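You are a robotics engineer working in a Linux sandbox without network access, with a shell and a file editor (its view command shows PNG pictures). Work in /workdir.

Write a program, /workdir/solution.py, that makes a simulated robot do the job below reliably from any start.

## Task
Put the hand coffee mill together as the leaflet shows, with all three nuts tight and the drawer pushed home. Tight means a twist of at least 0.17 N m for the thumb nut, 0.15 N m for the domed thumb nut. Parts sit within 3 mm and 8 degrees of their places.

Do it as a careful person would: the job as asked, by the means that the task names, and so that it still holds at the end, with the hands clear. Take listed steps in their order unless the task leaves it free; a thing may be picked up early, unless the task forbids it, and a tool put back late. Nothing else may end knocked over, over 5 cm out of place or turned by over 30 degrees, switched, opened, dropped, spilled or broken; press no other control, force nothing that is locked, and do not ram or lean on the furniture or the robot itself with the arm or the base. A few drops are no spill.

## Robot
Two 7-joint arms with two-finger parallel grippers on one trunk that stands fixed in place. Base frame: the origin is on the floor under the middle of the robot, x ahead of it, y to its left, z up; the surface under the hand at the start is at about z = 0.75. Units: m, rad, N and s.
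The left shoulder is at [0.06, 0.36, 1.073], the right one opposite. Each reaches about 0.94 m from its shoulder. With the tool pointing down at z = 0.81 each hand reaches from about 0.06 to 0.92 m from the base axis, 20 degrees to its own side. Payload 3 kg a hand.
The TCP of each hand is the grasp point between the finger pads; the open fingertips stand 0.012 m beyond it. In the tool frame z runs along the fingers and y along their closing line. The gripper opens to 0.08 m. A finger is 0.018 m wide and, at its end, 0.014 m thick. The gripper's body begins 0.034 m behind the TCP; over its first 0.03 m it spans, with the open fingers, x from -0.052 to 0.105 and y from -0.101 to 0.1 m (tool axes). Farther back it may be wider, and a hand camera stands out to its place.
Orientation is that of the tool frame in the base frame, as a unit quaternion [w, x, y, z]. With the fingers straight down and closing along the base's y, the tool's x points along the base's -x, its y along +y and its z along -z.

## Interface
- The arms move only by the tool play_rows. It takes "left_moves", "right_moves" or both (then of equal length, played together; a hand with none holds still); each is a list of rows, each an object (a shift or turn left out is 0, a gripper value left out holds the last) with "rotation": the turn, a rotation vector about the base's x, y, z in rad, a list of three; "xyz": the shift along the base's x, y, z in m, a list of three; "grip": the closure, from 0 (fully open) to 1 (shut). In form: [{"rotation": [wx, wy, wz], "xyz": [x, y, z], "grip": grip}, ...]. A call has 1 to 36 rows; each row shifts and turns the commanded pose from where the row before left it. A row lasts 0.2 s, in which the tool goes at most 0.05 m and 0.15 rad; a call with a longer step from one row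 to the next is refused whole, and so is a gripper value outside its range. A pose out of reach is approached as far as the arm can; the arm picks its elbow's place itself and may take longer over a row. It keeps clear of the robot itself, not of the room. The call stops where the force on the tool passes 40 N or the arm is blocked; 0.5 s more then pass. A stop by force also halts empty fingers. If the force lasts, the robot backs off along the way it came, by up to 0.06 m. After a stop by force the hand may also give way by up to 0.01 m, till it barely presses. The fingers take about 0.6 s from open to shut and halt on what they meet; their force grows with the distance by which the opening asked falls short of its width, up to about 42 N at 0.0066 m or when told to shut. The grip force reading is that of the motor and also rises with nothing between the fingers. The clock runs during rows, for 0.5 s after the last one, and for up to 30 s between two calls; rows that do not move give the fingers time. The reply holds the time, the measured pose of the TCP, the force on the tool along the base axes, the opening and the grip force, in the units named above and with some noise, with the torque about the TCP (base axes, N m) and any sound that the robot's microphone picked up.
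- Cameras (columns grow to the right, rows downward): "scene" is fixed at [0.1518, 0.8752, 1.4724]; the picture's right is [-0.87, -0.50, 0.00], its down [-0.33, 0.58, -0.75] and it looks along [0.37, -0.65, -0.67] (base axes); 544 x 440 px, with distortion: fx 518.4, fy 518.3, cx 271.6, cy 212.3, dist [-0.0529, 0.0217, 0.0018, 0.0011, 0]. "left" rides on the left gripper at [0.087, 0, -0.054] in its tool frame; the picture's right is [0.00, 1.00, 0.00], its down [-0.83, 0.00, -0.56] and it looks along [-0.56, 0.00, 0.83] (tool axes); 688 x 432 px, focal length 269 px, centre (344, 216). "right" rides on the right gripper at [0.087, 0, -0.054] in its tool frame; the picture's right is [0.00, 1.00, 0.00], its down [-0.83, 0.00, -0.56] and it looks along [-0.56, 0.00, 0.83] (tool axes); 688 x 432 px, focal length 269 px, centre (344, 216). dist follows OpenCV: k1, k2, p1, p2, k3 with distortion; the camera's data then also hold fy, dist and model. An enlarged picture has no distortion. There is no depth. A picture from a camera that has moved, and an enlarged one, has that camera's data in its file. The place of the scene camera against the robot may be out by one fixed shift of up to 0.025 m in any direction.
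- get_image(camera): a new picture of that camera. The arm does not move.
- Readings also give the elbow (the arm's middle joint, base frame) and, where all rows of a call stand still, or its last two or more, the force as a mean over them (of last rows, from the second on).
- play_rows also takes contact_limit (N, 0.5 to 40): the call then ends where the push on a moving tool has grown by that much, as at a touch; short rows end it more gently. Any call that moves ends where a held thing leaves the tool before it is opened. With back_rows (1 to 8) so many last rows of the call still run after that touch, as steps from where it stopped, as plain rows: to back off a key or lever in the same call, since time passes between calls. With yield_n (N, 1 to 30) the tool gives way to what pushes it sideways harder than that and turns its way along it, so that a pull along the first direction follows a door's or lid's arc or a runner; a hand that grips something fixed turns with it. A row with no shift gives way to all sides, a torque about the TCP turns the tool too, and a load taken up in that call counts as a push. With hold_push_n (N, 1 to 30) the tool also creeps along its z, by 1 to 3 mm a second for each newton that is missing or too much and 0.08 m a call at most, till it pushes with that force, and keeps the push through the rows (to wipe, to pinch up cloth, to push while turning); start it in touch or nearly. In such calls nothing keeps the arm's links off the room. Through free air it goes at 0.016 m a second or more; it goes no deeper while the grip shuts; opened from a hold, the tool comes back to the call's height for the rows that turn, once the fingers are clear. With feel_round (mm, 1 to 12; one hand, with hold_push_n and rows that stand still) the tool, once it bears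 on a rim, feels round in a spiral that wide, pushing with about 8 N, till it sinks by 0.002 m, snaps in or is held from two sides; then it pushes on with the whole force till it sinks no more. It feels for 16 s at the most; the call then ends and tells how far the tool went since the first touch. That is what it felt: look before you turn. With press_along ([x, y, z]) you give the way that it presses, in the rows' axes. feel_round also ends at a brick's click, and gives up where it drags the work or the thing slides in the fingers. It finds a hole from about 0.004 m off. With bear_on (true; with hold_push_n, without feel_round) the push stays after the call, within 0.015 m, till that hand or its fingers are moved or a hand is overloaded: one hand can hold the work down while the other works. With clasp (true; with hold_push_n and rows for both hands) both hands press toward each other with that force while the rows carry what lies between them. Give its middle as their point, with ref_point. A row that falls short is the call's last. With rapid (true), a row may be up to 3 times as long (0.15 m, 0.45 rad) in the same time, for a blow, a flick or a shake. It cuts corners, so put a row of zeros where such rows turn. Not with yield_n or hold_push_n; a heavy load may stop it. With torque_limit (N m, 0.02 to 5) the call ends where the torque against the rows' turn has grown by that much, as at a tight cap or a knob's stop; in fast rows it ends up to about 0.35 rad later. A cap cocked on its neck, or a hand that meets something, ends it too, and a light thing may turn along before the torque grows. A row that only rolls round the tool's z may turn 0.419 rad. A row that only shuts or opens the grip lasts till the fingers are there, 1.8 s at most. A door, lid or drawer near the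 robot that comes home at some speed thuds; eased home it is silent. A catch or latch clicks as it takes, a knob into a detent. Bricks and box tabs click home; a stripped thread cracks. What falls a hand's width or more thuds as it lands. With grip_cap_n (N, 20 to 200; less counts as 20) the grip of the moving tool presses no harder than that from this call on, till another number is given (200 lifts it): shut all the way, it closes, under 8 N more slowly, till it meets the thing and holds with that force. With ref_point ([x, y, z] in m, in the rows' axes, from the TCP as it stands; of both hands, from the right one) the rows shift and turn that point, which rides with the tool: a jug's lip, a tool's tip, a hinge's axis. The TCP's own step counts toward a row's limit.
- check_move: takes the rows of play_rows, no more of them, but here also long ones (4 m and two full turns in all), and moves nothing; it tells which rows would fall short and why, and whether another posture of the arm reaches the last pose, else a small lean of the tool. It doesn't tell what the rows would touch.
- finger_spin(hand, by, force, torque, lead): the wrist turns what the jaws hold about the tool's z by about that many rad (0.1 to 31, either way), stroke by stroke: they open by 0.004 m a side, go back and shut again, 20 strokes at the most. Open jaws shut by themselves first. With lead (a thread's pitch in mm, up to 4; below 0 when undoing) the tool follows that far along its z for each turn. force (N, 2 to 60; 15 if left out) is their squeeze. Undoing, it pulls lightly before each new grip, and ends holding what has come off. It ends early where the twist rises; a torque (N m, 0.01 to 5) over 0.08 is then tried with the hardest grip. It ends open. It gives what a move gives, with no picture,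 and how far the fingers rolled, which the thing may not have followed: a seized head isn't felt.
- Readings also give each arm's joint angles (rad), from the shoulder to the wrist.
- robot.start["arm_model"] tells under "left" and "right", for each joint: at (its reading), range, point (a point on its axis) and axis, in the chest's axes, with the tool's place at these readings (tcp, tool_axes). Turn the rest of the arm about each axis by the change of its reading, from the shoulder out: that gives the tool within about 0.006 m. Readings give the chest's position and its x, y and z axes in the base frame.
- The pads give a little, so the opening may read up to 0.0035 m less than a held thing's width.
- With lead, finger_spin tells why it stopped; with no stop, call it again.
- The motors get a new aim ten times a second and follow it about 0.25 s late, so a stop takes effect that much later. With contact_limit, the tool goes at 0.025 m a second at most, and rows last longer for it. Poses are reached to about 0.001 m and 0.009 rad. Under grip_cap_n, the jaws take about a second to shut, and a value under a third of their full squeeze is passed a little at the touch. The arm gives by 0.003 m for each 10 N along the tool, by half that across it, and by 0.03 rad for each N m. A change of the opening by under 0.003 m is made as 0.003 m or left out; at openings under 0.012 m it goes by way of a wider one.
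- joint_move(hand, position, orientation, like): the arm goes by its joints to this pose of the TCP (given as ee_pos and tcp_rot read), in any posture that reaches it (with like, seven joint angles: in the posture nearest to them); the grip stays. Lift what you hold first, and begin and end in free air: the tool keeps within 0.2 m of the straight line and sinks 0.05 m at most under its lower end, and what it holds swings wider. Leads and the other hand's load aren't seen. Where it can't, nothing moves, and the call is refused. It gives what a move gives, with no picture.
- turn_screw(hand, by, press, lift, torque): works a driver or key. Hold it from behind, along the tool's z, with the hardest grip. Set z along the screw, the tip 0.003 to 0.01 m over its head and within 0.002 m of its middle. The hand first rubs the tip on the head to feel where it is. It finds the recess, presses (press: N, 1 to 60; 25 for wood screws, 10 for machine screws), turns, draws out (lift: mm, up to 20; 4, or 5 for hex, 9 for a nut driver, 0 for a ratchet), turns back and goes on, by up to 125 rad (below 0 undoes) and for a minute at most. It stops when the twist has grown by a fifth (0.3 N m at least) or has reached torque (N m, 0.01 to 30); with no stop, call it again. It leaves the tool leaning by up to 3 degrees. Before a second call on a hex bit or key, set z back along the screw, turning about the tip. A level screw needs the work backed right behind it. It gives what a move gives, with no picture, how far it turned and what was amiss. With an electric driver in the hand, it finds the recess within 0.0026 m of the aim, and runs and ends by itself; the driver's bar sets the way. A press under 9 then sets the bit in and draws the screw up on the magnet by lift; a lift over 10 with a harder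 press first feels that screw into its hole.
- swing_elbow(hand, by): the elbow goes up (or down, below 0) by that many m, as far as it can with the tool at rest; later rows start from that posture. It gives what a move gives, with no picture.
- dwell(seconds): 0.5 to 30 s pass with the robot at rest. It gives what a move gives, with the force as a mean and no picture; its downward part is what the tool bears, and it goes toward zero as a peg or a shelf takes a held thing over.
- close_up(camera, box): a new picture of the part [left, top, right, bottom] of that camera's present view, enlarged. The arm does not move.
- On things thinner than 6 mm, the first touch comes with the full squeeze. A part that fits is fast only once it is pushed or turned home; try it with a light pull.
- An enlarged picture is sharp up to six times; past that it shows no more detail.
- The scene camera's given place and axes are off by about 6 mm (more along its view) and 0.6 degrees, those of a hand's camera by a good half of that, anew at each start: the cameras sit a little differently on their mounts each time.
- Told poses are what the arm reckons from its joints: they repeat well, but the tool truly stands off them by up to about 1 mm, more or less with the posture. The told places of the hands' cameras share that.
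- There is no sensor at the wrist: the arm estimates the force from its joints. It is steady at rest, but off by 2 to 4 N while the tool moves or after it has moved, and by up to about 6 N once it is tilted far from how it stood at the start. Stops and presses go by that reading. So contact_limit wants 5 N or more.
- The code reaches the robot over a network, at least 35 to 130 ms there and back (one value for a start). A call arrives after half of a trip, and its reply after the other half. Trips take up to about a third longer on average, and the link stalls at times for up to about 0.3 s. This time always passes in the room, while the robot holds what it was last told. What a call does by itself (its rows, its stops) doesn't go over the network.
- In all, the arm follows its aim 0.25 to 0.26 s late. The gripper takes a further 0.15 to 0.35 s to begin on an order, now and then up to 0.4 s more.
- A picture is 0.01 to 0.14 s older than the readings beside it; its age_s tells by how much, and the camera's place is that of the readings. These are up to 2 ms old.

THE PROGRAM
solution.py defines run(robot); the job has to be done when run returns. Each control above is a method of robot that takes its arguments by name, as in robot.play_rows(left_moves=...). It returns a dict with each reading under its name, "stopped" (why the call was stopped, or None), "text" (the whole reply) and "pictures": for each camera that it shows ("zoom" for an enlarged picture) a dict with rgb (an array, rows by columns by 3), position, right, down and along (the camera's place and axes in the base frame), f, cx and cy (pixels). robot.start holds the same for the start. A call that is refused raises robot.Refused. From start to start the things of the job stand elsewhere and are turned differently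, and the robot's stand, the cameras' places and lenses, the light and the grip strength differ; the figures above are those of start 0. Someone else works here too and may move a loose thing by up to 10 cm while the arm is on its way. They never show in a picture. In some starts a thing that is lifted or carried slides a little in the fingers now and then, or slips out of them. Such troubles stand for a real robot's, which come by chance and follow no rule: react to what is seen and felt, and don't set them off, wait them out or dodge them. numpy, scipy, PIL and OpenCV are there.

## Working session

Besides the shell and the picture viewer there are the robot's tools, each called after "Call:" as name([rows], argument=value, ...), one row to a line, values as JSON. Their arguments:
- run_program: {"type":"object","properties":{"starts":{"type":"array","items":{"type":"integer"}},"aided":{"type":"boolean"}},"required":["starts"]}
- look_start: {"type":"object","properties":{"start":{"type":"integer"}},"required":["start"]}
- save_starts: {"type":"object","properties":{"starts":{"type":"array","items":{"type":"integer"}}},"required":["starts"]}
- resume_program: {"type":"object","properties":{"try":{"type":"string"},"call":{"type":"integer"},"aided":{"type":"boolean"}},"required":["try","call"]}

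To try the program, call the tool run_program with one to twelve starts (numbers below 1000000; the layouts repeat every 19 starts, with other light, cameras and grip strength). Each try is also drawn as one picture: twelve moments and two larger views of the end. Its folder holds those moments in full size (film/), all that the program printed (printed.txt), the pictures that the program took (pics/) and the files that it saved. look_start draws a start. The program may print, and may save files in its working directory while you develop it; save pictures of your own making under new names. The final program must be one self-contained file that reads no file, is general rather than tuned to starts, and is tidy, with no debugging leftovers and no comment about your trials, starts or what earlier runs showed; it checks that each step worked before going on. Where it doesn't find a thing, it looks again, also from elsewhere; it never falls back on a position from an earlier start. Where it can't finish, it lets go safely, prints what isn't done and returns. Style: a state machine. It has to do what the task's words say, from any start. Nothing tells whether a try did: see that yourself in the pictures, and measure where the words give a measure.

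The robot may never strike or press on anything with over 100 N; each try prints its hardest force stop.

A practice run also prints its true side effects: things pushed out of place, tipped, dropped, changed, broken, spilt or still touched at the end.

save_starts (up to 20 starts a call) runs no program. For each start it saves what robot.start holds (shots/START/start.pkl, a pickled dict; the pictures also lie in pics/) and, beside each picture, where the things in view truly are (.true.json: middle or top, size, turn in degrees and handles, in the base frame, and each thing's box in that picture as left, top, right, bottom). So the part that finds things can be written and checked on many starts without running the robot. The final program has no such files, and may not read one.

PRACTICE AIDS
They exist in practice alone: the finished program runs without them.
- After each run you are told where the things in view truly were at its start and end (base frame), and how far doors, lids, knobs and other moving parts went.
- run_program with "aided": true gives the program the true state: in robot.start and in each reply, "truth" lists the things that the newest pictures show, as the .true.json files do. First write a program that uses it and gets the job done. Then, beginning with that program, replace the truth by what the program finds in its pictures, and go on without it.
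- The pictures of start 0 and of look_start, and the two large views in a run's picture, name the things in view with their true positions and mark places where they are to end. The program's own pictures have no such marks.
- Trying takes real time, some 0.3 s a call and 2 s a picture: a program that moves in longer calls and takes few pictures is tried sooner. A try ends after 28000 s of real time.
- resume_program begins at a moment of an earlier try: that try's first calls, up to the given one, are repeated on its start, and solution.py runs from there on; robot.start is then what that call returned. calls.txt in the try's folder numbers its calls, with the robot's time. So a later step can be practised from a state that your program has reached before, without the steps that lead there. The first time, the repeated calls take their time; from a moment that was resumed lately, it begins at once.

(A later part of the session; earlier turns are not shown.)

```bash
cd /workdir; cat dev/f_plan.py
```

```text
# --------------------------------------------------------------------------- planning

LEANS = (0, 0.3, -0.3, 0.55, -0.45, 0.8, 0.9)
HOVER = 45 * MM             # how far over a grasp the hand stops to look
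RUN_UP = 20 * MM            # how far before the drawer's knob it begins its push
OUTLOOK = 90 * MM           # how far over that place it has both the drawer and the case in view
RISE, CLEAR = 20 * MM, 30 * MM      # how far it rises with a part that it has taken, and from one that it has let go
SKIM = 1.6 * MM             # how near the fingertips go to what a part lies on
LEAST_ROOM, AMPLE_ROOM = 3 * MM, 15 * MM
CAUTIONS = (1, 0.5, 0.2)    # the shares of these margins that are tried in turn
TO_TAKE, TO_LET_GO = 13 * MM, 9 * MM        # how much wider than a part the fingers open
SCREW_OPENING, KNOB_OPENING = 33 * MM, 30 * MM
DRAWER_LANE = np.array([[(-48, -234, 5), (48, -64, 60)]]) * MM
FAIR_SWEEP, LEAST_SWEEP = 0.85, 0.3         # of one stroke on a nut, rad
# How the case may wander on the table while the nuts are tightened.
DRIFTS = [np.r_[6 * MM * shift, 0.07 * side * Z] for shift, side in ((X, 1), (-Y, 1), (Y, -1), (-X, -1))]
SHUNT = 25 * MM             # how far the mill is pushed at a time to get at a part beside it
STAND_OFF = 0.1             # from how far the second hand comes in to stop the crank
KNOB_ROOM = 0.5             # and how far round the mill from the crank's knob it has to do so, rad

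# A hand's hold on a part: the tool's pose in the part's axes, and the width between the fingers.
Hold = namedtuple("Hold", "arm part grip width")
# A part's way from a hold to a goal, which is its entry on the mill or else a place on the table.
Move = namedtuple("Move", "hold goal fitting")
# A push on a part with the shut fingers, from one tool pose to another.
Shove = namedtuple("Shove", "arm part start end")


def first(findings):
    return next(filter(None, findings), None)


def lowest(shape, frame):
    return (shape.cloud @ frame[2, :3]).min() + frame[2, 3]


def grasps(part, frame, fitting):
    """The grips on a part that lies at a frame, as (cost, grip, width), the cheapest first."""
    found, floor = [], lowest(part.shape, frame) + SKIM
    for number, pinch in enumerate(part.pinches):
        if fitting and not pinch.fits:
            continue
        if pinch.closings is not None:
            closings = [frame[:3, :3] @ closing for closing in pinch.closings]
        elif abs(frame[2, 2]) > 0.95:
            closings = [frame[:3, :3] @ level(2 * math.pi * k / ROUND) for k in range(ROUND)]
        else:
            closings = [side * unit(np.cross(frame[:3, 2], Z)) for side in (-1, 1)]
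        x, y, z = carry(frame, np.array(pinch.centre) * MM)
        for closing, lean, deeper in product(closings, LEANS, (0, 4)):
            tip = z - (pinch.depth + deeper) * MM
            if abs(closing[2]) < 0.3 and not (deeper and (tip < floor - 2 * MM or frame[2, 2] > 0.95)):
                tool = stance((x, y, max(tip, floor) + tip_drop(lean)), math.atan2(-closing[0], closing[1]), lean)
                found.append(((12 * abs(lean) + 0.5 * number) * MM, inverse(frame) @ tool, pinch.width * MM))
    return sorted(found, key=lambda entry: entry[0])


def rough_grasps(part, frame):
    """Grips from any side on whatever of a part lies between the pads; they only serve to get it out of a corner."""
    cloud = carry(frame, part.shape.cloud)
    x, y, z = cloud.mean(0)
    for lean, k in product(LEANS, range(ROUND)):
        tool = stance((x, y, max(z - 6 * MM, cloud[:, 2].min() + SKIM) + tip_drop(lean)), 2 * math.pi * k / ROUND, lean)
        inside = carry(inverse(tool), cloud)
        across = inside[((inside > FINGER[0, 0]) & (inside < FINGER[0, 1]))[:, ::2].all(1), 1]
        if len(across) and np.ptp(across) < SPAN - TO_LET_GO:
            grip = inverse(frame) @ tool @ pose(Y * (across.min() + across.max()) / 2)
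            yield (12 * abs(lean) + 20) * MM + 0.3 * np.ptp(across), grip, np.ptp(across)


def least_room(start, end, opening, cloud):
    """The hand's least room on a straight way, which is tried more closely if there is little."""
    for stride in (16.1 * MM, 5.4 * MM):
        gap = min(room(tool, opening, cloud) for tool in between(start, end, stride=stride))
        if not 0 < gap < 8 * MM:
            break
    return gap


def straddles(part, frame, tool, width):
    """Whether the open hand can come down over a part and close on nothing but the place meant."""
    cloud = carry(inverse(tool) @ frame, part.shape.cloud)
    return (gap_to_boxes(cloud, finger_boxes(width + 1.5 * MM), MM) > 0
            and gap_to_boxes(cloud, HULL, 4 * MM) > 2.5 * MM
            and all(gap_to_boxes(cloud - tool[2, :3] * rise, finger_boxes(min(width + TO_TAKE, SPAN)), MM) > 0.3 * MM
                    for rise in (0, 10 * MM, 25 * MM)))


def toppled(shape, rotation, axis):
    """How a shape that is let go in this orientation comes to lie, rolling about a level axis; None if in doubt."""
    angles = np.radians(np.arange(-120, 121, 2))
    ups = np.array([rotation.T @ turn(-axis * angle) @ Z for angle in angles])
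    heights = -((shape.cloud - shape.cloud.mean(0)) @ ups.T).min(0)
    ends = []
    for i in (len(angles) // 2 - 2, len(angles) // 2 + 2):
        while 0 < i < len(angles) - 1 and min(heights[i - 1], heights[i + 1]) < heights[i]:
            i += 1 if heights[i + 1] < heights[i - 1] else -1
        ends.append(angles[i])
    return turn(axis * ends[0]) @ rotation if abs(ends[0] - ends[1]) < 0.05 else None


def covered(points, cloud, margin):
    """Which points lie beside a cloud, seen from above, and not much higher than it."""
    near = cKDTree(cloud[:, :2]).query(points[:, :2], distance_upper_bound=margin)[0] < margin
    return near & (points[:, 2] < cloud[:, 2].max() + 0.06)


def longest_run(flags):
    """The start and the length of the longest run of true flags round a circle."""
    best = (0, 0)
    for start in range(len(flags)):
        length = next((k for k in range(len(flags)) if not flags[(start + k) % len(flags)]), len(flags))
        best = max(best, (length, start))
    return best[::-1]


class Bench:
    """What is known of the table top, and the ways that the arms can take over it."""

    def __init__(self, left, right):
        self.left, self.right = self.arms = left, right
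        self.parts = mill_parts()
        self.case, self.spindle, self.ring, self.hopper, *self.nuts, self.collar, self.crank, self.dome, self.drawer = \
            self.parts
        self.bottles = []
        self.fixed = np.zeros((0, 3))       # everything on the table that is no part of the mill
        self.cruise = 0                     # the least height of a way, raised when a hand has met something unseen
        self.kept_side = math.nan           # the side of the mill that the crank's knob has to leave free
        self.caution = 1                    # see CAUTIONS

    def other(self, arm):
        return self.right if arm is self.left else self.left

    def safest(self, search):
        """The first thing that a search comes up with, under ever smaller margins; None if there is none."""
        for self.caution in CAUTIONS:
            found = first(search())
            if found:
                return found
        self.caution = 1
        return None

    def bulk(self, part, frame):
        """A cloud over a part. Under the mounted crank it reaches down, as no hand can get past it to go there."""
        cloud = carry(frame, part.shape.cloud)
        drops = (0.04, 0.08) if part is self.crank and frame[2, 3] > TABLE + 0.14 else ()
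        return np.vstack([cloud, *(cloud[::3] - Z * drop for drop in drops)])

    def cloud(self, *without):
        there = (part for part in self.parts if part.frame is not None and part not in without)
        return np.vstack([self.fixed, *(self.bulk(part, part.frame) for part in there)])

    def seen(self):
        return [part for part in self.parts + self.bottles if part.known]

    def loose(self):
        return [part for part in self.parts if part.known and not part.mounted and part is not self.case]

    def raise_skyline(self, points):
        """Takes those points of a relief for fixed things that lie on no known part."""
        for part in self.seen():
            points = points[~covered(points, part.cloud, 20 * MM)]
        bottles = (carry(bottle.frame, bottle.shape.cloud * (1.2, 1.2, 1.03)) for bottle in self.bottles)
        self.fixed = np.vstack([skyline(points), *bottles])

    def note(self, part, frame):
        """Takes note of where a part lies; what was taken for a fixed thing there is that part."""
        if part is self.case:
            self.place_case(frame)
        part.frame, part.known = frame, True
        self.fixed = self.fixed[~covered(self.fixed, part.cloud, 12 * MM)]

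    def clear_round(self, part):
        """Forgets the low fixed things that seem to hem a part in: the skyline is coarse, and fingers can feel."""
        self.fixed = self.fixed[~covered(self.fixed, part.cloud, 35 * MM) | (self.fixed[:, 2] > TABLE + 0.045)]

    def place_case(self, frame):
        for part in self.parts:
            if part.mounted:
                part.frame = frame @ inverse(self.case.frame) @ part.frame
        self.case.frame = frame

    def entries(self, part):
        """The poses, all alike, in which a part can enter the mill."""
        entry, count = self.case.frame @ part.entry, part.symmetry
        if part is self.crank:
            entry, count = pose(entry[:3, 3], yaw=yaw_of(self.spindle.frame)), 4
        return [entry @ pose(yaw=2 * math.pi * k / count) for k in range(count)]

    def nearest_entry(self, part):
        return min(self.entries(part), key=lambda entry: angle_between(part.frame, entry))

    def way(self, part):
        return self.case.frame[:3, :3] @ part.way

    def home(self, part):
        """The pose of a part that has been screwed or pushed on from its entry."""
        return shifted(self.case.frame @ part.entry, -self.way(part) * part.rest_of_way * MM)

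    def on_way(self, part, frame):
        """The upright pose on a part's way into the mill that is nearest to a frame."""
        place, way = inverse(self.case.frame) @ frame, np.array(part.way)
        position = part.entry[:3, 3] + way * ((place - part.entry)[:3, 3] @ way)
        return self.case.frame @ pose(position, yaw=yaw_of(place))

    def hanging(self, frame):
        """The drawer's pose once it has tipped from a frame over the plinth's edge, as it does if too little is in."""
        return pivoted(frame, carry(self.case.frame, np.array([0, -73.5, 12]) * MM), self.case.frame[:3, 0] * 0.15)

    def outward(self, part):
        """The way out from that side of the case which is nearest to a part."""
        x, y, _ = carry(inverse(self.case.frame), part.middle())
        return level(yaw_of(self.case.frame) + round(2 * math.atan2(y, x) / math.pi) * math.pi / 2)

    def way_free(self):
        """The shift that takes the drawer out from under the case's top, if any of it lies there."""
        inside, way = carry(inverse(self.case.frame), self.drawer.cloud), self.outward(self.drawer)
        under = self.drawer.cloud[(np.abs(inside) < (0.075, 0.075, 0.07)).all(1)]
        return way * (0.08 - (under - self.case.frame[:3, 3]) @ way).max(initial=0)

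    def admit(self, part):
        """Counts a part as mounted if it was seen at its entry or on its way home from there, and tells whether so."""
        place = inverse(self.case.frame) @ part.frame
        off, way = place[:3, 3] - part.entry[:3, 3], np.array(part.way)
        beside, askew, short = (15 * MM, 0.15, 66 * MM) if part is self.drawer else (3 * MM, 4, part.slack + 1 * MM)
        part.mounted = bool(part.known and np.linalg.norm(np.cross(off, way)) < beside and tilt_of(place) < 0.25
                            and abs(yaw_of(place)) < askew and -(part.rest_of_way + 3) * MM < off @ way < short)
        if part.mounted:
            part.done = not part.rest_of_way
            part.frame = shifted(self.on_way(part, part.frame), -self.way(part) * (off @ way if part.done else 0))
        return part.mounted

    # ---- taking and placing

    def ease(self, arm, tools, opening, cloud):
        """A score for the room and the reach of an arm along these tool poses and up from the last of them; None
        if it lacks either."""
        gap, hand = room(tools[0], opening, cloud), carry(tools[0], [0 * Z, WRIST[1]])
        others = (self.other(arm).parking[:3, 3], self.other(arm).pivots[0])
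        if gap < self.caution * LEAST_ROOM or cKDTree(hand[:, :2]).query(np.array(others)[:, :2])[0].min() < 0.27:
            return None
        slack = 0.6
        for tool in tools:
            joints = arm.solve(tool)
            if joints is None or arm.forearm_room(joints, cloud) < self.caution * AMPLE_ROOM:
                return None
            slack = min(slack, arm.slack(joints))
        legs = zip(tools, [*tools[1:], shifted(tools[-1], Z * 0.064)])
        if any(least_room(*leg, opening, cloud) < self.caution * LEAST_ROOM for leg in legs):
            return None
        return min(gap, AMPLE_ROOM) + 10 * MM * slack

    def taking(self, hold, frame, cloud):
        tool = frame @ hold.grip
        tried = any(apart(tool, other) < 5 * MM and np.allclose(tool, other, atol=0.2) for other in hold.part.spoilt)
        if tried or not straddles(hold.part, frame, tool, hold.width):
            return None
        return self.ease(hold.arm, [tool, shifted(tool, Z * HOVER)], min(hold.width + TO_TAKE, SPAN), cloud)

    def holds(self, arms, part, cloud, anyhow=False):
        """The holds in which these arms can take a part where it lies, each with its score."""
        grips = [*grasps(part, part.frame, False), *(rough_grasps(part, part.frame) if anyhow else ())]
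        for arm, (cost, grip, width) in product(arms, grips):
            hold = Hold(arm, part, grip, width)
            ease = self.taking(hold, part.frame, cloud)
            if ease is not None:
                yield hold, ease - cost

    def landing(self, hold, cloud, scores):
        """The best entry for a held part, with its score; scores keeps what was worked out before."""
        back, best = self.way(hold.part) * hold.part.gates[0] * MM, (None, None)
        for entry in self.entries(hold.part):
            tool = entry @ hold.grip
            on_kept_side = abs(wrap(yaw_of(entry) - self.kept_side)) < KNOB_ROOM + 0.1
            if tool[2, 2] > -0.1 or hold.part is self.crank and on_kept_side:
                continue
            key = (hold.arm.side, *np.round(tool[:3] * [30, 30, 30, 1000]).astype(int).flat)
            if key not in scores:
                tools = [shifted(tool, way) for way in (0 * Z, Z * CLEAR, back + Z * CLEAR, back)]
                scores[key] = self.ease(hold.arm, tools, hold.width + TO_LET_GO, cloud)
            if scores[key] is not None and (best[0] is None or scores[key] > best[0]):
< truncated lines 284-396 >
...self.arms)
        return move

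    def hindrances(self, part):
        """The loose parts but for which a part could be moved onward."""
        near = {other: other.frame for other in self.loose() if other is not part
                and min(np.linalg.norm(other.middle() - one.middle()) for one in (part, self.case)) < 0.25}
        for other in near:
            other.frame = None
        move = near and self.onward(part)
        for other, frame in near.items():
            other.frame = frame
        return [other for other in (near if move else ()) if self.taking(move.hold, part.frame, other.cloud) is None
                or move.fitting and not self.landing(move.hold, other.cloud, {})[0]]

    def moves(self, part):
        """Moves that serve to bring a part to its place, the better kinds first; None for a kind that has none."""
        if self.caution == CAUTIONS[-1]:
            self.clear_round(part)
        if part in (self.spindle, self.hopper):
            yield from (self.aside(other) for other in self.loose() if other is not part and self.barred(other, other))
        yield self.onward(part)
        yield from map(self.aside, self.hindrances(part))
        place = part.middle()
        if self.caution < 1 and np.linalg.norm(self.free_spots(place, self.cloud(part))[0] - place[:2]) > 0.05:
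            yield self.aside(part)

    def strokes(self, part, own, cloud, aim, shift):
        """The shoves by which shut fingers, and no more of the hand, move a part with its own cloud by a shift."""
        for lean, arm, heading in product(LEANS, self.arms, np.arange(12) * math.pi / 6):
            tool = stance(aim + Z * tip_drop(lean), heading, lean)
            starts = (shifted(tool, -unit(shift) * back) for back in np.arange(0.012, 0.13, 0.004))
            clear = (one for one in starts if gap_to_boxes(carry(inverse(one), own), finger_boxes(0)) > 4 * MM)
            start = next(clear, None)
            if start is not None and gap_to_boxes(carry(inverse(start), own), HULL) > 10 * MM:
                end = shifted(start, shift + unit(shift) * 5 * MM)
                if (self.ease(arm, [start, shifted(start, Z * HOVER)], 0, np.vstack([cloud, own]))
                        and self.ease(arm, [start, end], 0, cloud)):
                    yield Shove(arm, part, start, end)

    def mill_shoves(self, part):
        """Shoves that push the mill, by the edge of its top, away from a part on the table that it hems in, be it
        together with other loose parts."""
        def takeable(*without):
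            return any(self.holds(self.arms, part, self.cloud(*without)))

        frame, mill = self.case.frame, [self.case, *(one for one in self.parts if one.mounted)]
        way = -self.outward(part)
        ahead = carry(inverse(shifted(frame, way * SHUNT)), self.fixed)
        if (lowest(part.shape, part.frame) < TABLE + 5 * MM
                and gap_to_boxes(ahead, self.case.shape.bounds[None]) > 5 * MM
                and any(takeable(*gone, *mill) and not takeable(*gone) for gone in ([part], self.loose()))):
            own, edge = np.vstack([self.bulk(one, one.frame) for one in mill]), carry(frame, Z * (LID - 14) * MM)
            yield from self.strokes(self.case, own, self.cloud(*mill), edge - way * 0.07, way * SHUNT)

    def shoves(self, part):
        """Shoves that get a part free of the mill, or else push its upper half: toward a free place, across its
        length, and so as to tip it onto its foot."""
        yield from self.mill_shoves(part)
        own, cloud = part.cloud, self.cloud(part)
        foot, top = own[:, 2].min(), own[:, 2].max()
        aim = np.array([*own[own[:, 2] > (foot + top) / 2, :2].mean(0), (foot + top) / 2 - 2 * MM])
        wish = 0.04 * unit(np.array([*self.free_spots(aim, cloud)[0], aim[2]]) - aim) - (top - foot) * part.frame[:3, 2]
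        length, beside = (0.045 if foot < TABLE + 0.02 else 0.02), cKDTree(cloud[cloud[:, 2] > foot + 5 * MM])
        ways = map(level, np.arange(16) * math.pi / 8)
        for way in sorted(ways, key=lambda way: -way @ wish - np.ptp(own @ np.cross(Z, way))):
            gaps = [beside.query(own + way * share * length)[0].min() for share in (0, 0.5, 1)]
            if min(gaps) >= min(gaps[0] - 1 * MM, 10 * MM):
                yield from self.strokes(part, own, cloud, aim, way * length)

    # ---- screwing and pushing

    @staticmethod
    def screw_tool(part, position, heading):
        pinch = part.pinches[0]
        return stance(position + Z * ((pinch.centre[2] - pinch.depth) * MM + tip_drop(0)), heading)

    def window(self, part, cloud, least, need=6 * MM):
        """The heading at which a stroke on a nut begins and how far it can go from there; None if too little."""
        home, step, flags, need = self.home(part)[:3, 3], 2 * math.pi / 42, [], self.caution * need
        for k in range(42):
            tool = self.screw_tool(part, home, -k * step)
            joints = self.left.solve(tool) if room(tool, SCREW_OPENING, cloud) > need else None
            flags.append(joints is not None and self.left.forearm_room(joints, cloud) > 0.7 * need)
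        start, length = longest_run(flags)
        sweep = min((length - 1) * step, 1.8)
        return (-(start + (length - 1) / 2) * step + sweep / 2, sweep) if sweep > least else None

    def brakes(self, cloud, least=FAIR_SWEEP):
        """Poses in which the right hand's shut fingers stand in the way of the crank's knob, each with its side
        of the mill and the domed nut's window beside that hand."""
        centre = carry(self.case.frame, Z * 0.168)
        towards = self.right.bearing(centre) + math.pi
        for aside, lean in product((0, 0.3, -0.3, 0.6, -0.6, 0.9, -0.9, 1.2), (-1.0, -1.2, -0.8)):
            side = towards + aside
            tool = stance(centre + 0.085 * level(side) + Z * tip_drop(lean), side + math.pi, lean)
            if self.ease(self.right, [tool, tool @ pose(-Z * STAND_OFF)], 0, cloud):
                other = self.right.cloud(tool, self.right.solve(tool), 0)
                other = other[other[:, 2] > centre[2] + 0.02]
                window = self.window(self.dome, np.vstack([cloud, other]), least, 22 * MM)
                if window:
                    yield tool, side, *window

    def pusher(self, cloud):
        """An arm, and the pose in which its shut fingers touch the knob of the drawer when that is home."""
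        knob = self.home(self.drawer) @ pose(DRAWER_KNOB)
        back = self.way(self.drawer) * (self.drawer.rest_of_way * MM + RUN_UP)
        for arm, lean in product((self.left, self.right), (-0.45, 0.85)):
            tool = stance((0, 0, 0), -math.copysign(math.pi / 2, lean), lean)
            tool = knob @ shifted(tool, -carry(tool, (math.copysign(9.3, lean) * MM, 0, 12 * MM)))
            if self.ease(arm, [tool, shifted(tool, back), shifted(tool, back + Z * OUTLOOK)], 0, cloud):
                return arm, tool
        return None

    # ---- the case's place

    def can_land(self, part):
        """Whether some hold on the upright part would bring it onto the mill when its turn comes."""
        cloud, upright, scores = self.built(part), pose(Z * TABLE), {}
        return any(self.landing(Hold(arm, part, grip, width), cloud, scores)[0] for arm in self.arms
                   for _, grip, width in grasps(part, upright, True) if straddles(part, upright, upright @ grip, width))

    def workable(self, frame, *leaving):
        """Whether every later step has room and is within reach with the case at this frame, once some parts are
        leaving its way."""
        if gap_to_boxes(carry(inverse(frame), self.fixed), DRAWER_LANE) < 4 * MM:
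            return False
        before, self.case.frame = self.case.frame, frame
        answer = (all(self.window(nut, self.built(nut), FAIR_SWEEP) for nut in self.nuts)
                  and self.pusher(self.built(self.drawer)) and any(self.brakes(self.built(self.crank)))
                  and all(self.can_land(part) for part in (self.drawer, self.ring, self.hopper))
                  and not any(self.barred(part, self.spindle) for part in self.loose() if part not in leaving))
        self.case.frame = before
        return bool(answer)

    def roomy(self, frame, margin, *leaving):
        """Whether the case's place stays workable however the case may wander, with this margin."""
        return all(self.workable(nudged(frame, margin * drift), *leaving) for drift in (np.zeros(6), *DRIFTS))

    def shunts(self):
        """Places to which the bare case can go without passing over a fixed thing, each with the loose parts that
        lie in its way; the least troublesome first."""
        start, loose = self.case.frame, self.loose()
        outline = self.case.shape.cloud[self.case.shape.cloud[:, 2] == 0]
        outline = outline[np.abs(outline).max(1) > 0.07][::2]
        clouds = [self.fixed, *(part.cloud for part in loose)]
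        owners = np.repeat(np.arange(len(clouds) + 1), [*map(len, clouds), 1])
        tree, found = cKDTree(np.vstack(clouds)[:, :2]), []
        for x, y, swing in product(*start[:2, 3, None] + np.arange(-0.3, 0.31, 0.03), np.radians(range(-180, 180, 15))):
            if x > 0.38 and 0 < y < 0.5:
                goal = pose((x, y, TABLE), yaw=yaw_of(start) + swing)
                cost = apart(start, goal) + 0.06 * abs(swing)
                swept = np.vstack([carry(frame, outline) for frame in between(start, goal, swing, 0.015)])[:, :2]
                met = {*owners[tree.query(swept, distance_upper_bound=8 * MM)[1]],
                       *owners[tree.query(swept[-len(outline):], distance_upper_bound=22 * MM)[1]]}
                if 0 not in met:
                    in_way = [part for i, part in enumerate(loose) if i + 1 in met]
                    found.append((cost + 0.15 * len(in_way), goal, in_way))
        return [entry[1:] for entry in sorted(found, key=lambda entry: entry[0])]

    def relocation(self):
        """The next move that serves to bring the bare case to a workable place."""
        case, cloud = self.case, self.cloud(self.case)
        holds = [hold for hold, _ in islice(self.holds([self.left], case, cloud), 8)]
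        for goal, in_way in self.shunts():
            if not self.roomy(goal, 1.3, *in_way):
                continue
            for hold in holds:
                tool = goal @ hold.grip
                if self.ease(self.left, [tool, shifted(tool, Z * HOVER)], hold.width + TO_LET_GO, cloud):
                    lane = (carry(frame, case.shape.cloud) for frame in between(case.frame, goal))
                    move = self.aside(in_way[0], *lane) if in_way else Move(hold, goal, False)
                    if move:
                        return move
                    break
        return None

    # ---- ways through the air

    def viewpoints(self, arm, target, radius, heading, leans):
        """Tool poses near a heading whose camera has the ball of this radius round a target in plain sight."""
        cloud = self.cloud()
        around = cloud[np.linalg.norm(cloud - target, axis=1) > radius + 0.02]
        for aside, lean in product(sorted(np.arange(-8, 8) * math.pi / 8, key=abs), leans):
            for distance in 1.2 * radius + np.array([0.15, 0.21, 0.28]):
                tool = stance((0, 0, 0), heading + aside, lean)
                tool = shifted(tool, target - carry(tool @ CAMERA, Z * distance))
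                if (gap_to_rod(around, target, (tool @ CAMERA)[:3, 3], 4 * MM) > 0
                        and room(tool, SPAN, cloud, 1) > 22 * MM and self.ease(arm, [tool], SPAN, cloud)):
                    yield tool
                    break

    @staticmethod
    def passable(tool, opening, cloud, hold):
        """Whether a hand and its load, if any, keep well clear of the table and of a cloud."""
        if room(tool, opening, cloud, 1) < (AMPLE_ROOM if hold else 22 * MM):
            return False
        if hold is None:
            return tool[2, 3] > TABLE + 0.035
        frame, shape = tool @ inverse(hold.grip), hold.part.shape
        return (lowest(shape, frame) > TABLE + 12 * MM
                and gap_to_boxes(carry(inverse(frame), cloud), shape.bounds[None]) > 12 * MM)

    def path(self, arm, course, opening, cloud, hold):
        """A course, raised so that it leads a hand over everything; a load is kept low."""
        start, *_, goal = poses = [arm.tool, *course]
        heights = [max(min(start[2, 3], goal[2, 3]) if hold else tool[2, 3], self.cruise) for tool in poses]
        for i, tool in enumerate(poses):
            while heights[i] < TABLE + 0.5 and not self.passable(at_height(tool, heights[i]), opening, cloud, hold):
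                heights[i] += 0.008
        heights = np.array([max(heights[max(i - 1, 0):i + 2]) for i in range(len(poses))])
        heights[[0, -1]] = np.maximum(heights[[0, -1]], (start[2, 3], goal[2, 3]))
        heights = np.minimum(np.maximum.accumulate(heights), np.maximum.accumulate(heights[::-1])[::-1])
        raised = [arm.within_reach(at_height(tool, z), start, goal) for tool, z in zip(poses, heights)]
        way = [start]
        for tool in (*raised, goal):
            if not np.allclose(tool, way[-1], atol=1e-5):
                way += between(way[-1], tool, stride=0.045 if len(way) > 1 else 0.02)
        return way[1:]

    def detours(self, hold, goal):
        """Tool poses beside the mill, if the straight way to a goal off its axis would lead a load over it."""
        centre, cloud = self.case.frame[:3, 3] * (1, 1, 0), self.cloud(hold.part)
        frames = (tool @ inverse(hold.grip) for tool in (hold.arm.tool, goal))
        start, end = (hold.part.middle(frame) * (1, 1, 0) - centre for frame in frames)
        radius = min(np.linalg.norm(start), np.linalg.norm(end), 0.17) - 0.02
        if radius > 0.03 and gap_to_rod(np.zeros((1, 3)), start, end, radius) < 0:
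            side = unit(unit(start) + unit(end))
            for way, out, rise in product((side, -side), (0.06, 0.09), (0.01, 0.04)):
                beside = shifted(goal, way * (radius + out) - end + Z * rise)
                if (beside[0, 3] > NEAR_EDGE + 0.1 and self.passable(beside, hold.width, cloud, hold)
                        and self.ease(hold.arm, [beside], hold.width, cloud)):
                    yield beside

    def route(self, arm, goal, righted, opening, cloud, hold):
        """A path that the arm can follow in a good posture, turning either way round; None if there is none."""
        short = wrap(heading_of(goal) - heading_of(arm.tool))
        for swing in (short, short - math.copysign(2 * math.pi, short)):
            course = arm.course(goal, swing, righted)
            if arm.track(course):
                way = self.path(arm, course, opening, cloud, hold)
                track = arm.track(way)
                if track and arm.comfortable(track[-1]) and all(arm.forearm_room(one, cloud) > 0 for one in track):
                    return way
        return None
```

```bash
cd /workdir; cat dev/h_job.py | head -330
```

```text
# --------------------------------------------------------------------------- the job

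STEP_UP = 8                 # how much too high the drawer is brought before the case, mm
# The stages of its far end from there: how far before, beside and over its entry, mm, and how far askew, rad.
ONTO_PLINTH = ((94, -3, STEP_UP, 0.1), (78, -3, STEP_UP, 0.1), (78, -3, 0, 0.1))
CORNER_FIRST = ((69, -3, 0, 0.1), (69, 2, 0, 0.1), (62, 1.5, 0, 0.04), (54, 0, 0, 0))
# How far past home each push on the drawer aims, and how near to home it has then to be seen, mm. A push that aims
# past home ends at the drawer's stop, so each leaves less to be asked of the picture.
PUSHES = ((1, 1), (3, 2.5), (6, 3))
HOME = 1.5 * MM             # how near to its seat a nut has to be seen
THINNEST = 2 * MM           # fingers that shut further than this hold nothing
SETBACKS_A_STEP, MOVES_A_STEP = 14, 24      # after so many, a step is given up
TIME_ALLOWED = 5000         # s


class State(Enum):
    SURVEY = auto()         # find the parts and the obstacles
    PLAN = auto()           # choose what to do next
    FIND = auto()           # look for a part whose place is not known
    MEASURE = auto()        # see how the spindle's square is turned
    GRASP = auto()
    CARRY = auto()
    SEAT = auto()           # put the held part into its place on the mill
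    CHECK = auto()          # see that it sits there
    SET_DOWN = auto()       # put the held part on the table
    SHOVE = auto()          # push a part that no hand can take into another place or pose
    TIGHTEN = auto()
    PUSH = auto()           # push the drawer home
    RECOVER = auto()        # get free after a setback
    LEAVE = auto()          # take the hands clear and tell what is not done
    END = auto()


class Job:
    """The state machine. Each state is a method that returns the next one, or raises a setback."""

    def __init__(self, robot):
        self.crew = Crew(robot)
        self.bench = self.crew.bench
        self.step = self.bench.case         # the first part of the leaflet that is not done
        self.move = None
        self.ways_out = {}                  # for a hand in a tight place, the pose that frees it
        self.setbacks, self.moves = Counter(), Counter()
        self.surveyed = self.measured = False

    def run(self):
        state = State.SURVEY
        while state is not State.END:
            try:
                state = getattr(self, state.name.lower())()
            except Exception as trouble:
                state = self.take_note(trouble)

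    def take_note(self, trouble):
        """Books a setback; after every few, the whole table is looked over afresh."""
        print(f"{self.step.name}: {trouble}")
        self.setbacks[self.step] += 1
        if self.setbacks[self.step] % 4 == 0:
            self.surveyed = False
        if isinstance(trouble, Dropped):
            self.lose_hold()
        return State.RECOVER if self.setbacks[self.step] < SETBACKS_A_STEP + 4 else State.LEAVE

    def lose_hold(self):
        hold, self.crew.hold = self.crew.hold, None
        if hold:
            frame = hold.arm.tool @ inverse(hold.grip)
            hold.part.frame, hold.part.known = shifted(frame, Z * (TABLE - lowest(hold.part.shape, frame))), False

    def come_out(self):
        while self.ways_out:
            arm, tool = self.ways_out.popitem()
            arm.go(tool)

    # ---- choosing and finding

    def survey(self):
        self.crew.survey()
        self.surveyed = True
        return State.PLAN

    def missing(self):
        """A part that has to be found before going on."""
        return next((part for part in self.bench.parts
                     if not part.known and (part is self.step or part.frame is not None)), None)

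    def plan(self):
        """Takes up the first part of the leaflet that is not done; the case is done once there is room round it."""
        bench = self.bench
        if all(part.done for part in bench.parts):
            return State.LEAVE
        part = self.step = next(part for part in bench.parts if not part.done)
        bench.caution, clock = 1, max(arm.reading["t"] for arm in bench.arms)
        if self.setbacks[part] >= SETBACKS_A_STEP or self.moves[part] >= MOVES_A_STEP or clock > TIME_ALLOWED:
            return State.LEAVE
        if not self.surveyed:
            return State.SURVEY
        if self.missing():
            return State.FIND
        if part.mounted:
            return State.PUSH if part is bench.drawer else State.TIGHTEN
        if part is bench.crank and not self.measured:
            return State.MEASURE
        self.moves[part] += 1
        if part is bench.case:
            will_do = self.moves[part] > 8 or bench.roomy(part.frame, 1 / self.moves[part])
            self.move = None if will_do else bench.relocation()
            part.done = self.move is None
            return State.PLAN if part.done else State.GRASP
        self.move = bench.safest(lambda: bench.moves(part))
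        return State.GRASP if self.move else State.SHOVE

    def find(self):
        """Looks for the missing part: where it was, round about there, and then all over the table."""
        crew, part = self.crew, self.missing()
        if part is self.bench.case:
            views = [view for view, in crew.tour(STEPS[:1])]
            crew.spot_case(views)
            crew.measure_case(views)
            return State.PLAN
        if part.frame is None or not (part is self.step and crew.search_entry(part)
                                      or crew.examine(part, part.frame) or crew.search_near(part)):
            if not crew.search_table(part, self.setbacks[self.step]):
                part.frame = None
                raise Setback(f"the {part.name} is nowhere to be seen")
        if part is self.step:
            self.bench.admit(part)
        return State.PLAN

    def measure(self):
        """The crank fits the square in four ways only, and has to leave one side free for the hand that stops it."""
        crew, bench, arm = self.crew, self.bench, self.bench.left
        bench.kept_side = next((side for _, side, _, _ in bench.brakes(bench.built(bench.crank))), math.nan)
        crew.call_in(arm)
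        square = carry(bench.spindle.frame, Z * SQUARE * MM)
        for tool in islice(bench.viewpoints(arm, square, 0.01, heading_of(arm.tool), (0,)), 0, None, 3):
            with suppress(NoWay):
                crew.travel(arm, tool)
                crew.sight_case(arm)
                self.measured = crew.sight_square(arm)
            if self.measured:
                return State.PLAN
        raise Setback("the spindle's square is not to be seen")

    # ---- taking and placing

    def grasp(self):
        """Measures the part from just over it, takes it if it still lies as planned, and sees how it is held."""
        crew, hold = self.crew, self.move.hold
        arm, part, before = hold.arm, hold.part, hold.part.frame
        crew.call_in(arm)
        if self.move.fitting and part is self.bench.drawer:
            crew.face_case(arm, heading_of(self.move.goal @ hold.grip))     # the held drawer hides the case
        part.spoilt += (part.frame @ hold.grip,)
        crew.travel(arm, shifted(part.frame @ hold.grip, Z * HOVER), min(hold.width + TO_TAKE, SPAN))
        lying = lowest(part.shape, part.frame) < TABLE + 3 * MM and tilt_of(part.frame) < 0.1
        part.known = crew.sight(arm, part, LYING if lying else ANYHOW)
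        if not part.known or apart(part.frame, before) > 5 * MM or angle_between(part.frame, before) > 0.2:
            part.spoilt = part.spoilt[:-1]
            return State.PLAN
        tool = part.frame @ hold.grip
        self.ways_out[arm] = shifted(tool, Z * HOVER)
        arm.go(shifted(tool, Z * 18 * MM))
        if arm.feel(tool) > 2 * MM:
            raise Setback(f"the fingers met something on the way down to the {part.name}")
        arm.settle(tool)
        arm.grip(0)
        if not (hold.width - 4 * MM if self.move.fitting else THINNEST) < arm.opening < hold.width + 2 * MM:
            arm.grip(min(hold.width + TO_TAKE, SPAN))
            part.known = False
            raise Setback(f"the fingers did not close on the {part.name} as they should")
        crew.hold = Hold(arm, part, inverse(part.frame) @ arm.tool, min(hold.width, arm.opening + 2 * MM))
        part.spoilt = ()
        self.ways_out.clear()
        if part is self.bench.drawer:
            arm.shift(self.bench.way_free())
        arm.shift(Z * (8 * MM if part is self.bench.case else RISE))
        lifted = arm.tool @ inverse(crew.hold.grip)
        self.check_hold()
        sagged = np.linalg.norm(turn_between(part.frame, lifted) * (1, 1, 0)) > 0.1
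        if lying and self.move.fitting and (sagged or apart(crew.hold.grip, hold.grip) > 4 * MM):
            raise Setback(f"the {part.name} has begun to slide in the fingers")
        return State.CARRY

    def check_hold(self):
        if not self.crew.gauge():
            raise Setback(f"the {self.crew.hold.part.name} does not sit in the fingers as it should")

    def bring(self, tool):
        """Takes the load to a tool pose, round the mill rather than over it."""
        hold = self.crew.hold
        for beside in islice(self.bench.detours(hold, tool), 1):
            with suppress(NoWay):
                self.crew.travel(hold.arm, beside)
        self.crew.travel(hold.arm, tool)

    def carry(self):
        """Brings the held part before its place on the mill, or over a place on the table."""
        hold, goal = self.crew.hold, self.move.goal
        if not self.move.fitting:
            self.bring(shifted(goal @ hold.grip, Z * 14 * MM))
            return State.SET_DOWN
        if apart(hold.grip, self.move.hold.grip) > 2 * MM or not np.allclose(hold.grip, self.move.hold.grip, atol=0.08):
            goal = self.bench.landing(hold, self.bench.cloud(hold.part), {})[1]
        if goal is None:
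            raise Setback(f"the {hold.part.name} has turned in the fingers")
        gate = shifted(goal @ hold.grip, self.bench.way(hold.part) * hold.part.gates[0] * MM)
        self.bring(shifted(gate, Z * STEP_UP * MM) if hold.part is self.bench.drawer else gate)
        return State.SEAT

    def aim(self, gate):
        """The tool pose that puts the held part at its entry, from fresh measures of both."""
        crew, bench = self.crew, self.bench
        arm, part = crew.hold.arm, crew.hold.part
        self.check_hold()
        crew.sight_case(arm)
        over_spindle = part.entry[2, 3] + gate * part.way[2] > 0.13
        if over_spindle:
            crew.sight_square(arm)
        entry = bench.nearest_entry(part)
        if angle_between(part.frame, entry) > 0.85:
            raise Setback(f"the {part.name} has turned in the fingers")
        if over_spindle:
            entry[:2, 3] = bench.spindle.frame[:2, 3]
        return entry @ crew.hold.grip

    def advance(self, gate, end):
        """Takes the held part from one distance before its entry to a lesser one, or else back; tells which."""
        arm, part = self.crew.hold.arm, self.crew.hold.part
        tool, way = self.aim(gate), self.bench.way(part)
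        if apart(arm.tool, shifted(tool, way * gate)) > 3 * MM:
            arm.go(shifted(tool, way * gate))
            tool = self.aim(gate)
        arm.settle(shifted(tool, way * gate))
        goal, allowed = shifted(tool, way * end), 2 * MM if end > 0 else part.slack - end
        if arm.feel(goal) < allowed or arm.wriggle(goal, -way) < allowed:
            return True
        arm.go(shifted(tool, way * gate))
        return False

    def slide_in(self):
        """Sets the drawer's far end on the plinth, which gives it its height, works it into the opening corner
        first, and slides it in as far as the hand has room; tells whether it went."""
        def poised(back, aside, up, skew):
            skewed = pivoted(tool, carry(entry, DRAWER_END), Z * skew)
            return shifted(skewed, entry[:3, :3] @ (aside, -back, up) * MM)

        self.check_hold()
        arm, drawer, grip, width = self.crew.hold
        entry, way, cloud = self.bench.nearest_entry(drawer), self.bench.way(drawer), self.bench.cloud(drawer)
        tool = pivoted(entry, entry[:3, 3], entry[:3, 0] * -0.015) @ grip
        for stage in ONTO_PLINTH:
            arm.settle(poised(*stage))
        for stage in CORNER_FIRST:
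            arm.feel(poised(*stage))
        spare = min(room(shifted(tool, Z * rise), width + TO_LET_GO, cloud, 1) for rise in (0, CLEAR))
        goal = shifted(tool, -way * np.clip(spare - 5 * MM, 0, 10 * MM))
        short = arm.feel(goal)
        if short > 3 * MM:
            short = arm.wriggle(goal, -way)
            short = arm.feel(shifted(arm.tool, -way * short))
        return short < 12 * MM

    def seat(self):
        """Leads the held part into the mill, aiming anew at each gate, and lets go of it."""
        crew, bench = self.crew, self.bench
        arm, part = crew.hold.arm, crew.hold.part
        way, stops = bench.way(part), np.array([*part.gates, -1]) * MM
        self.ways_out[arm], self.measured = arm.tool, False
        if not (self.slide_in() if part is bench.drawer else
                all(any(self.advance(*stage) for _ in range(3)) for stage in pairwise(stops))):
            raise Setback(f"the {part.name} will not go in")
        part.frame, part.mounted = bench.on_way(part, arm.tool @ inverse(crew.hold.grip)), True
        width, crew.hold = crew.hold.width, None
        self.ways_out.clear()
        arm.grip(width + TO_LET_GO)
        arm.shift(Z * CLEAR)
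        arm.shift(way * max(part.gates[0] * MM - CLEAR, 10 * MM))
        return State.CHECK

    def check(self):
        """Goes on only if the part that was let go is seen in its place."""
        hold, part = self.move.hold, self.step
        self.crew.sight_case(hold.arm)
        part.known = self.crew.sight(hold.arm, part, SEATED, swung(part.frame, hold.grip, SAGS))
        if not self.bench.admit(part):
            raise Setback(f"the {part.name} does not sit in its place")
        return State.PLAN

    def set_down(self):
        """Lowers the held part till it touches the table, lets go of it and sees how it lies."""
        crew, seen = self.crew, self.crew.gauge()
        arm, part, grip, width = crew.hold
        if seen and angle_between(part.frame, self.move.goal) < 0.25:
            arm.settle(shifted(self.move.goal @ grip, Z * 10 * MM))
        foot = min(lowest(part.shape, arm.tool @ inverse(grip)) + 1 * MM, underside(arm.tool))
        arm.feel(shifted(arm.tool, Z * (TABLE - foot)))
        self.lose_hold()
        arm.grip(min(width + TO_LET_GO, SPAN))
        arm.shift(Z * HOVER)
        if tilt_of(part.frame) < 0.3:
            part.frame = upright(part.frame)
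            part.known = crew.sight(arm, part, LYING)
        return State.PLAN

    def shove(self):
        """Pushes the part, or the mill beside it; the part has then to be found again."""
        crew, bench, part = self.crew, self.bench, self.step
        shove = bench.safest(lambda: bench.shoves(part))
        part.known, part.spoilt = False, ()
        if shove:
            arm, pushed, start, end = shove
            crew.call_in(arm)
            crew.travel(arm, shifted(start, Z * HOVER), 0)
            self.ways_out[arm] = arm.tool
            if arm.feel(start) < 2 * MM:
                arm.feel(end, FIRM if pushed is bench.case else TOUCH)
                bench.note(pushed, shifted(pushed.frame, (arm.tool - start)[:3, 3] * (1, 1, 0)))
                pushed.known = False
        raise Setback("no hand could take it as it lay")

    # ---- screwing and pushing

    def over_nut(self, nut, heading):
        """The tool pose that grips a nut on its thread, and how far the nut has yet to go down."""
        crew, bench = self.crew, self.bench
        crew.sight_case(bench.left)
        home = bench.home(nut)[:3, 3]
```

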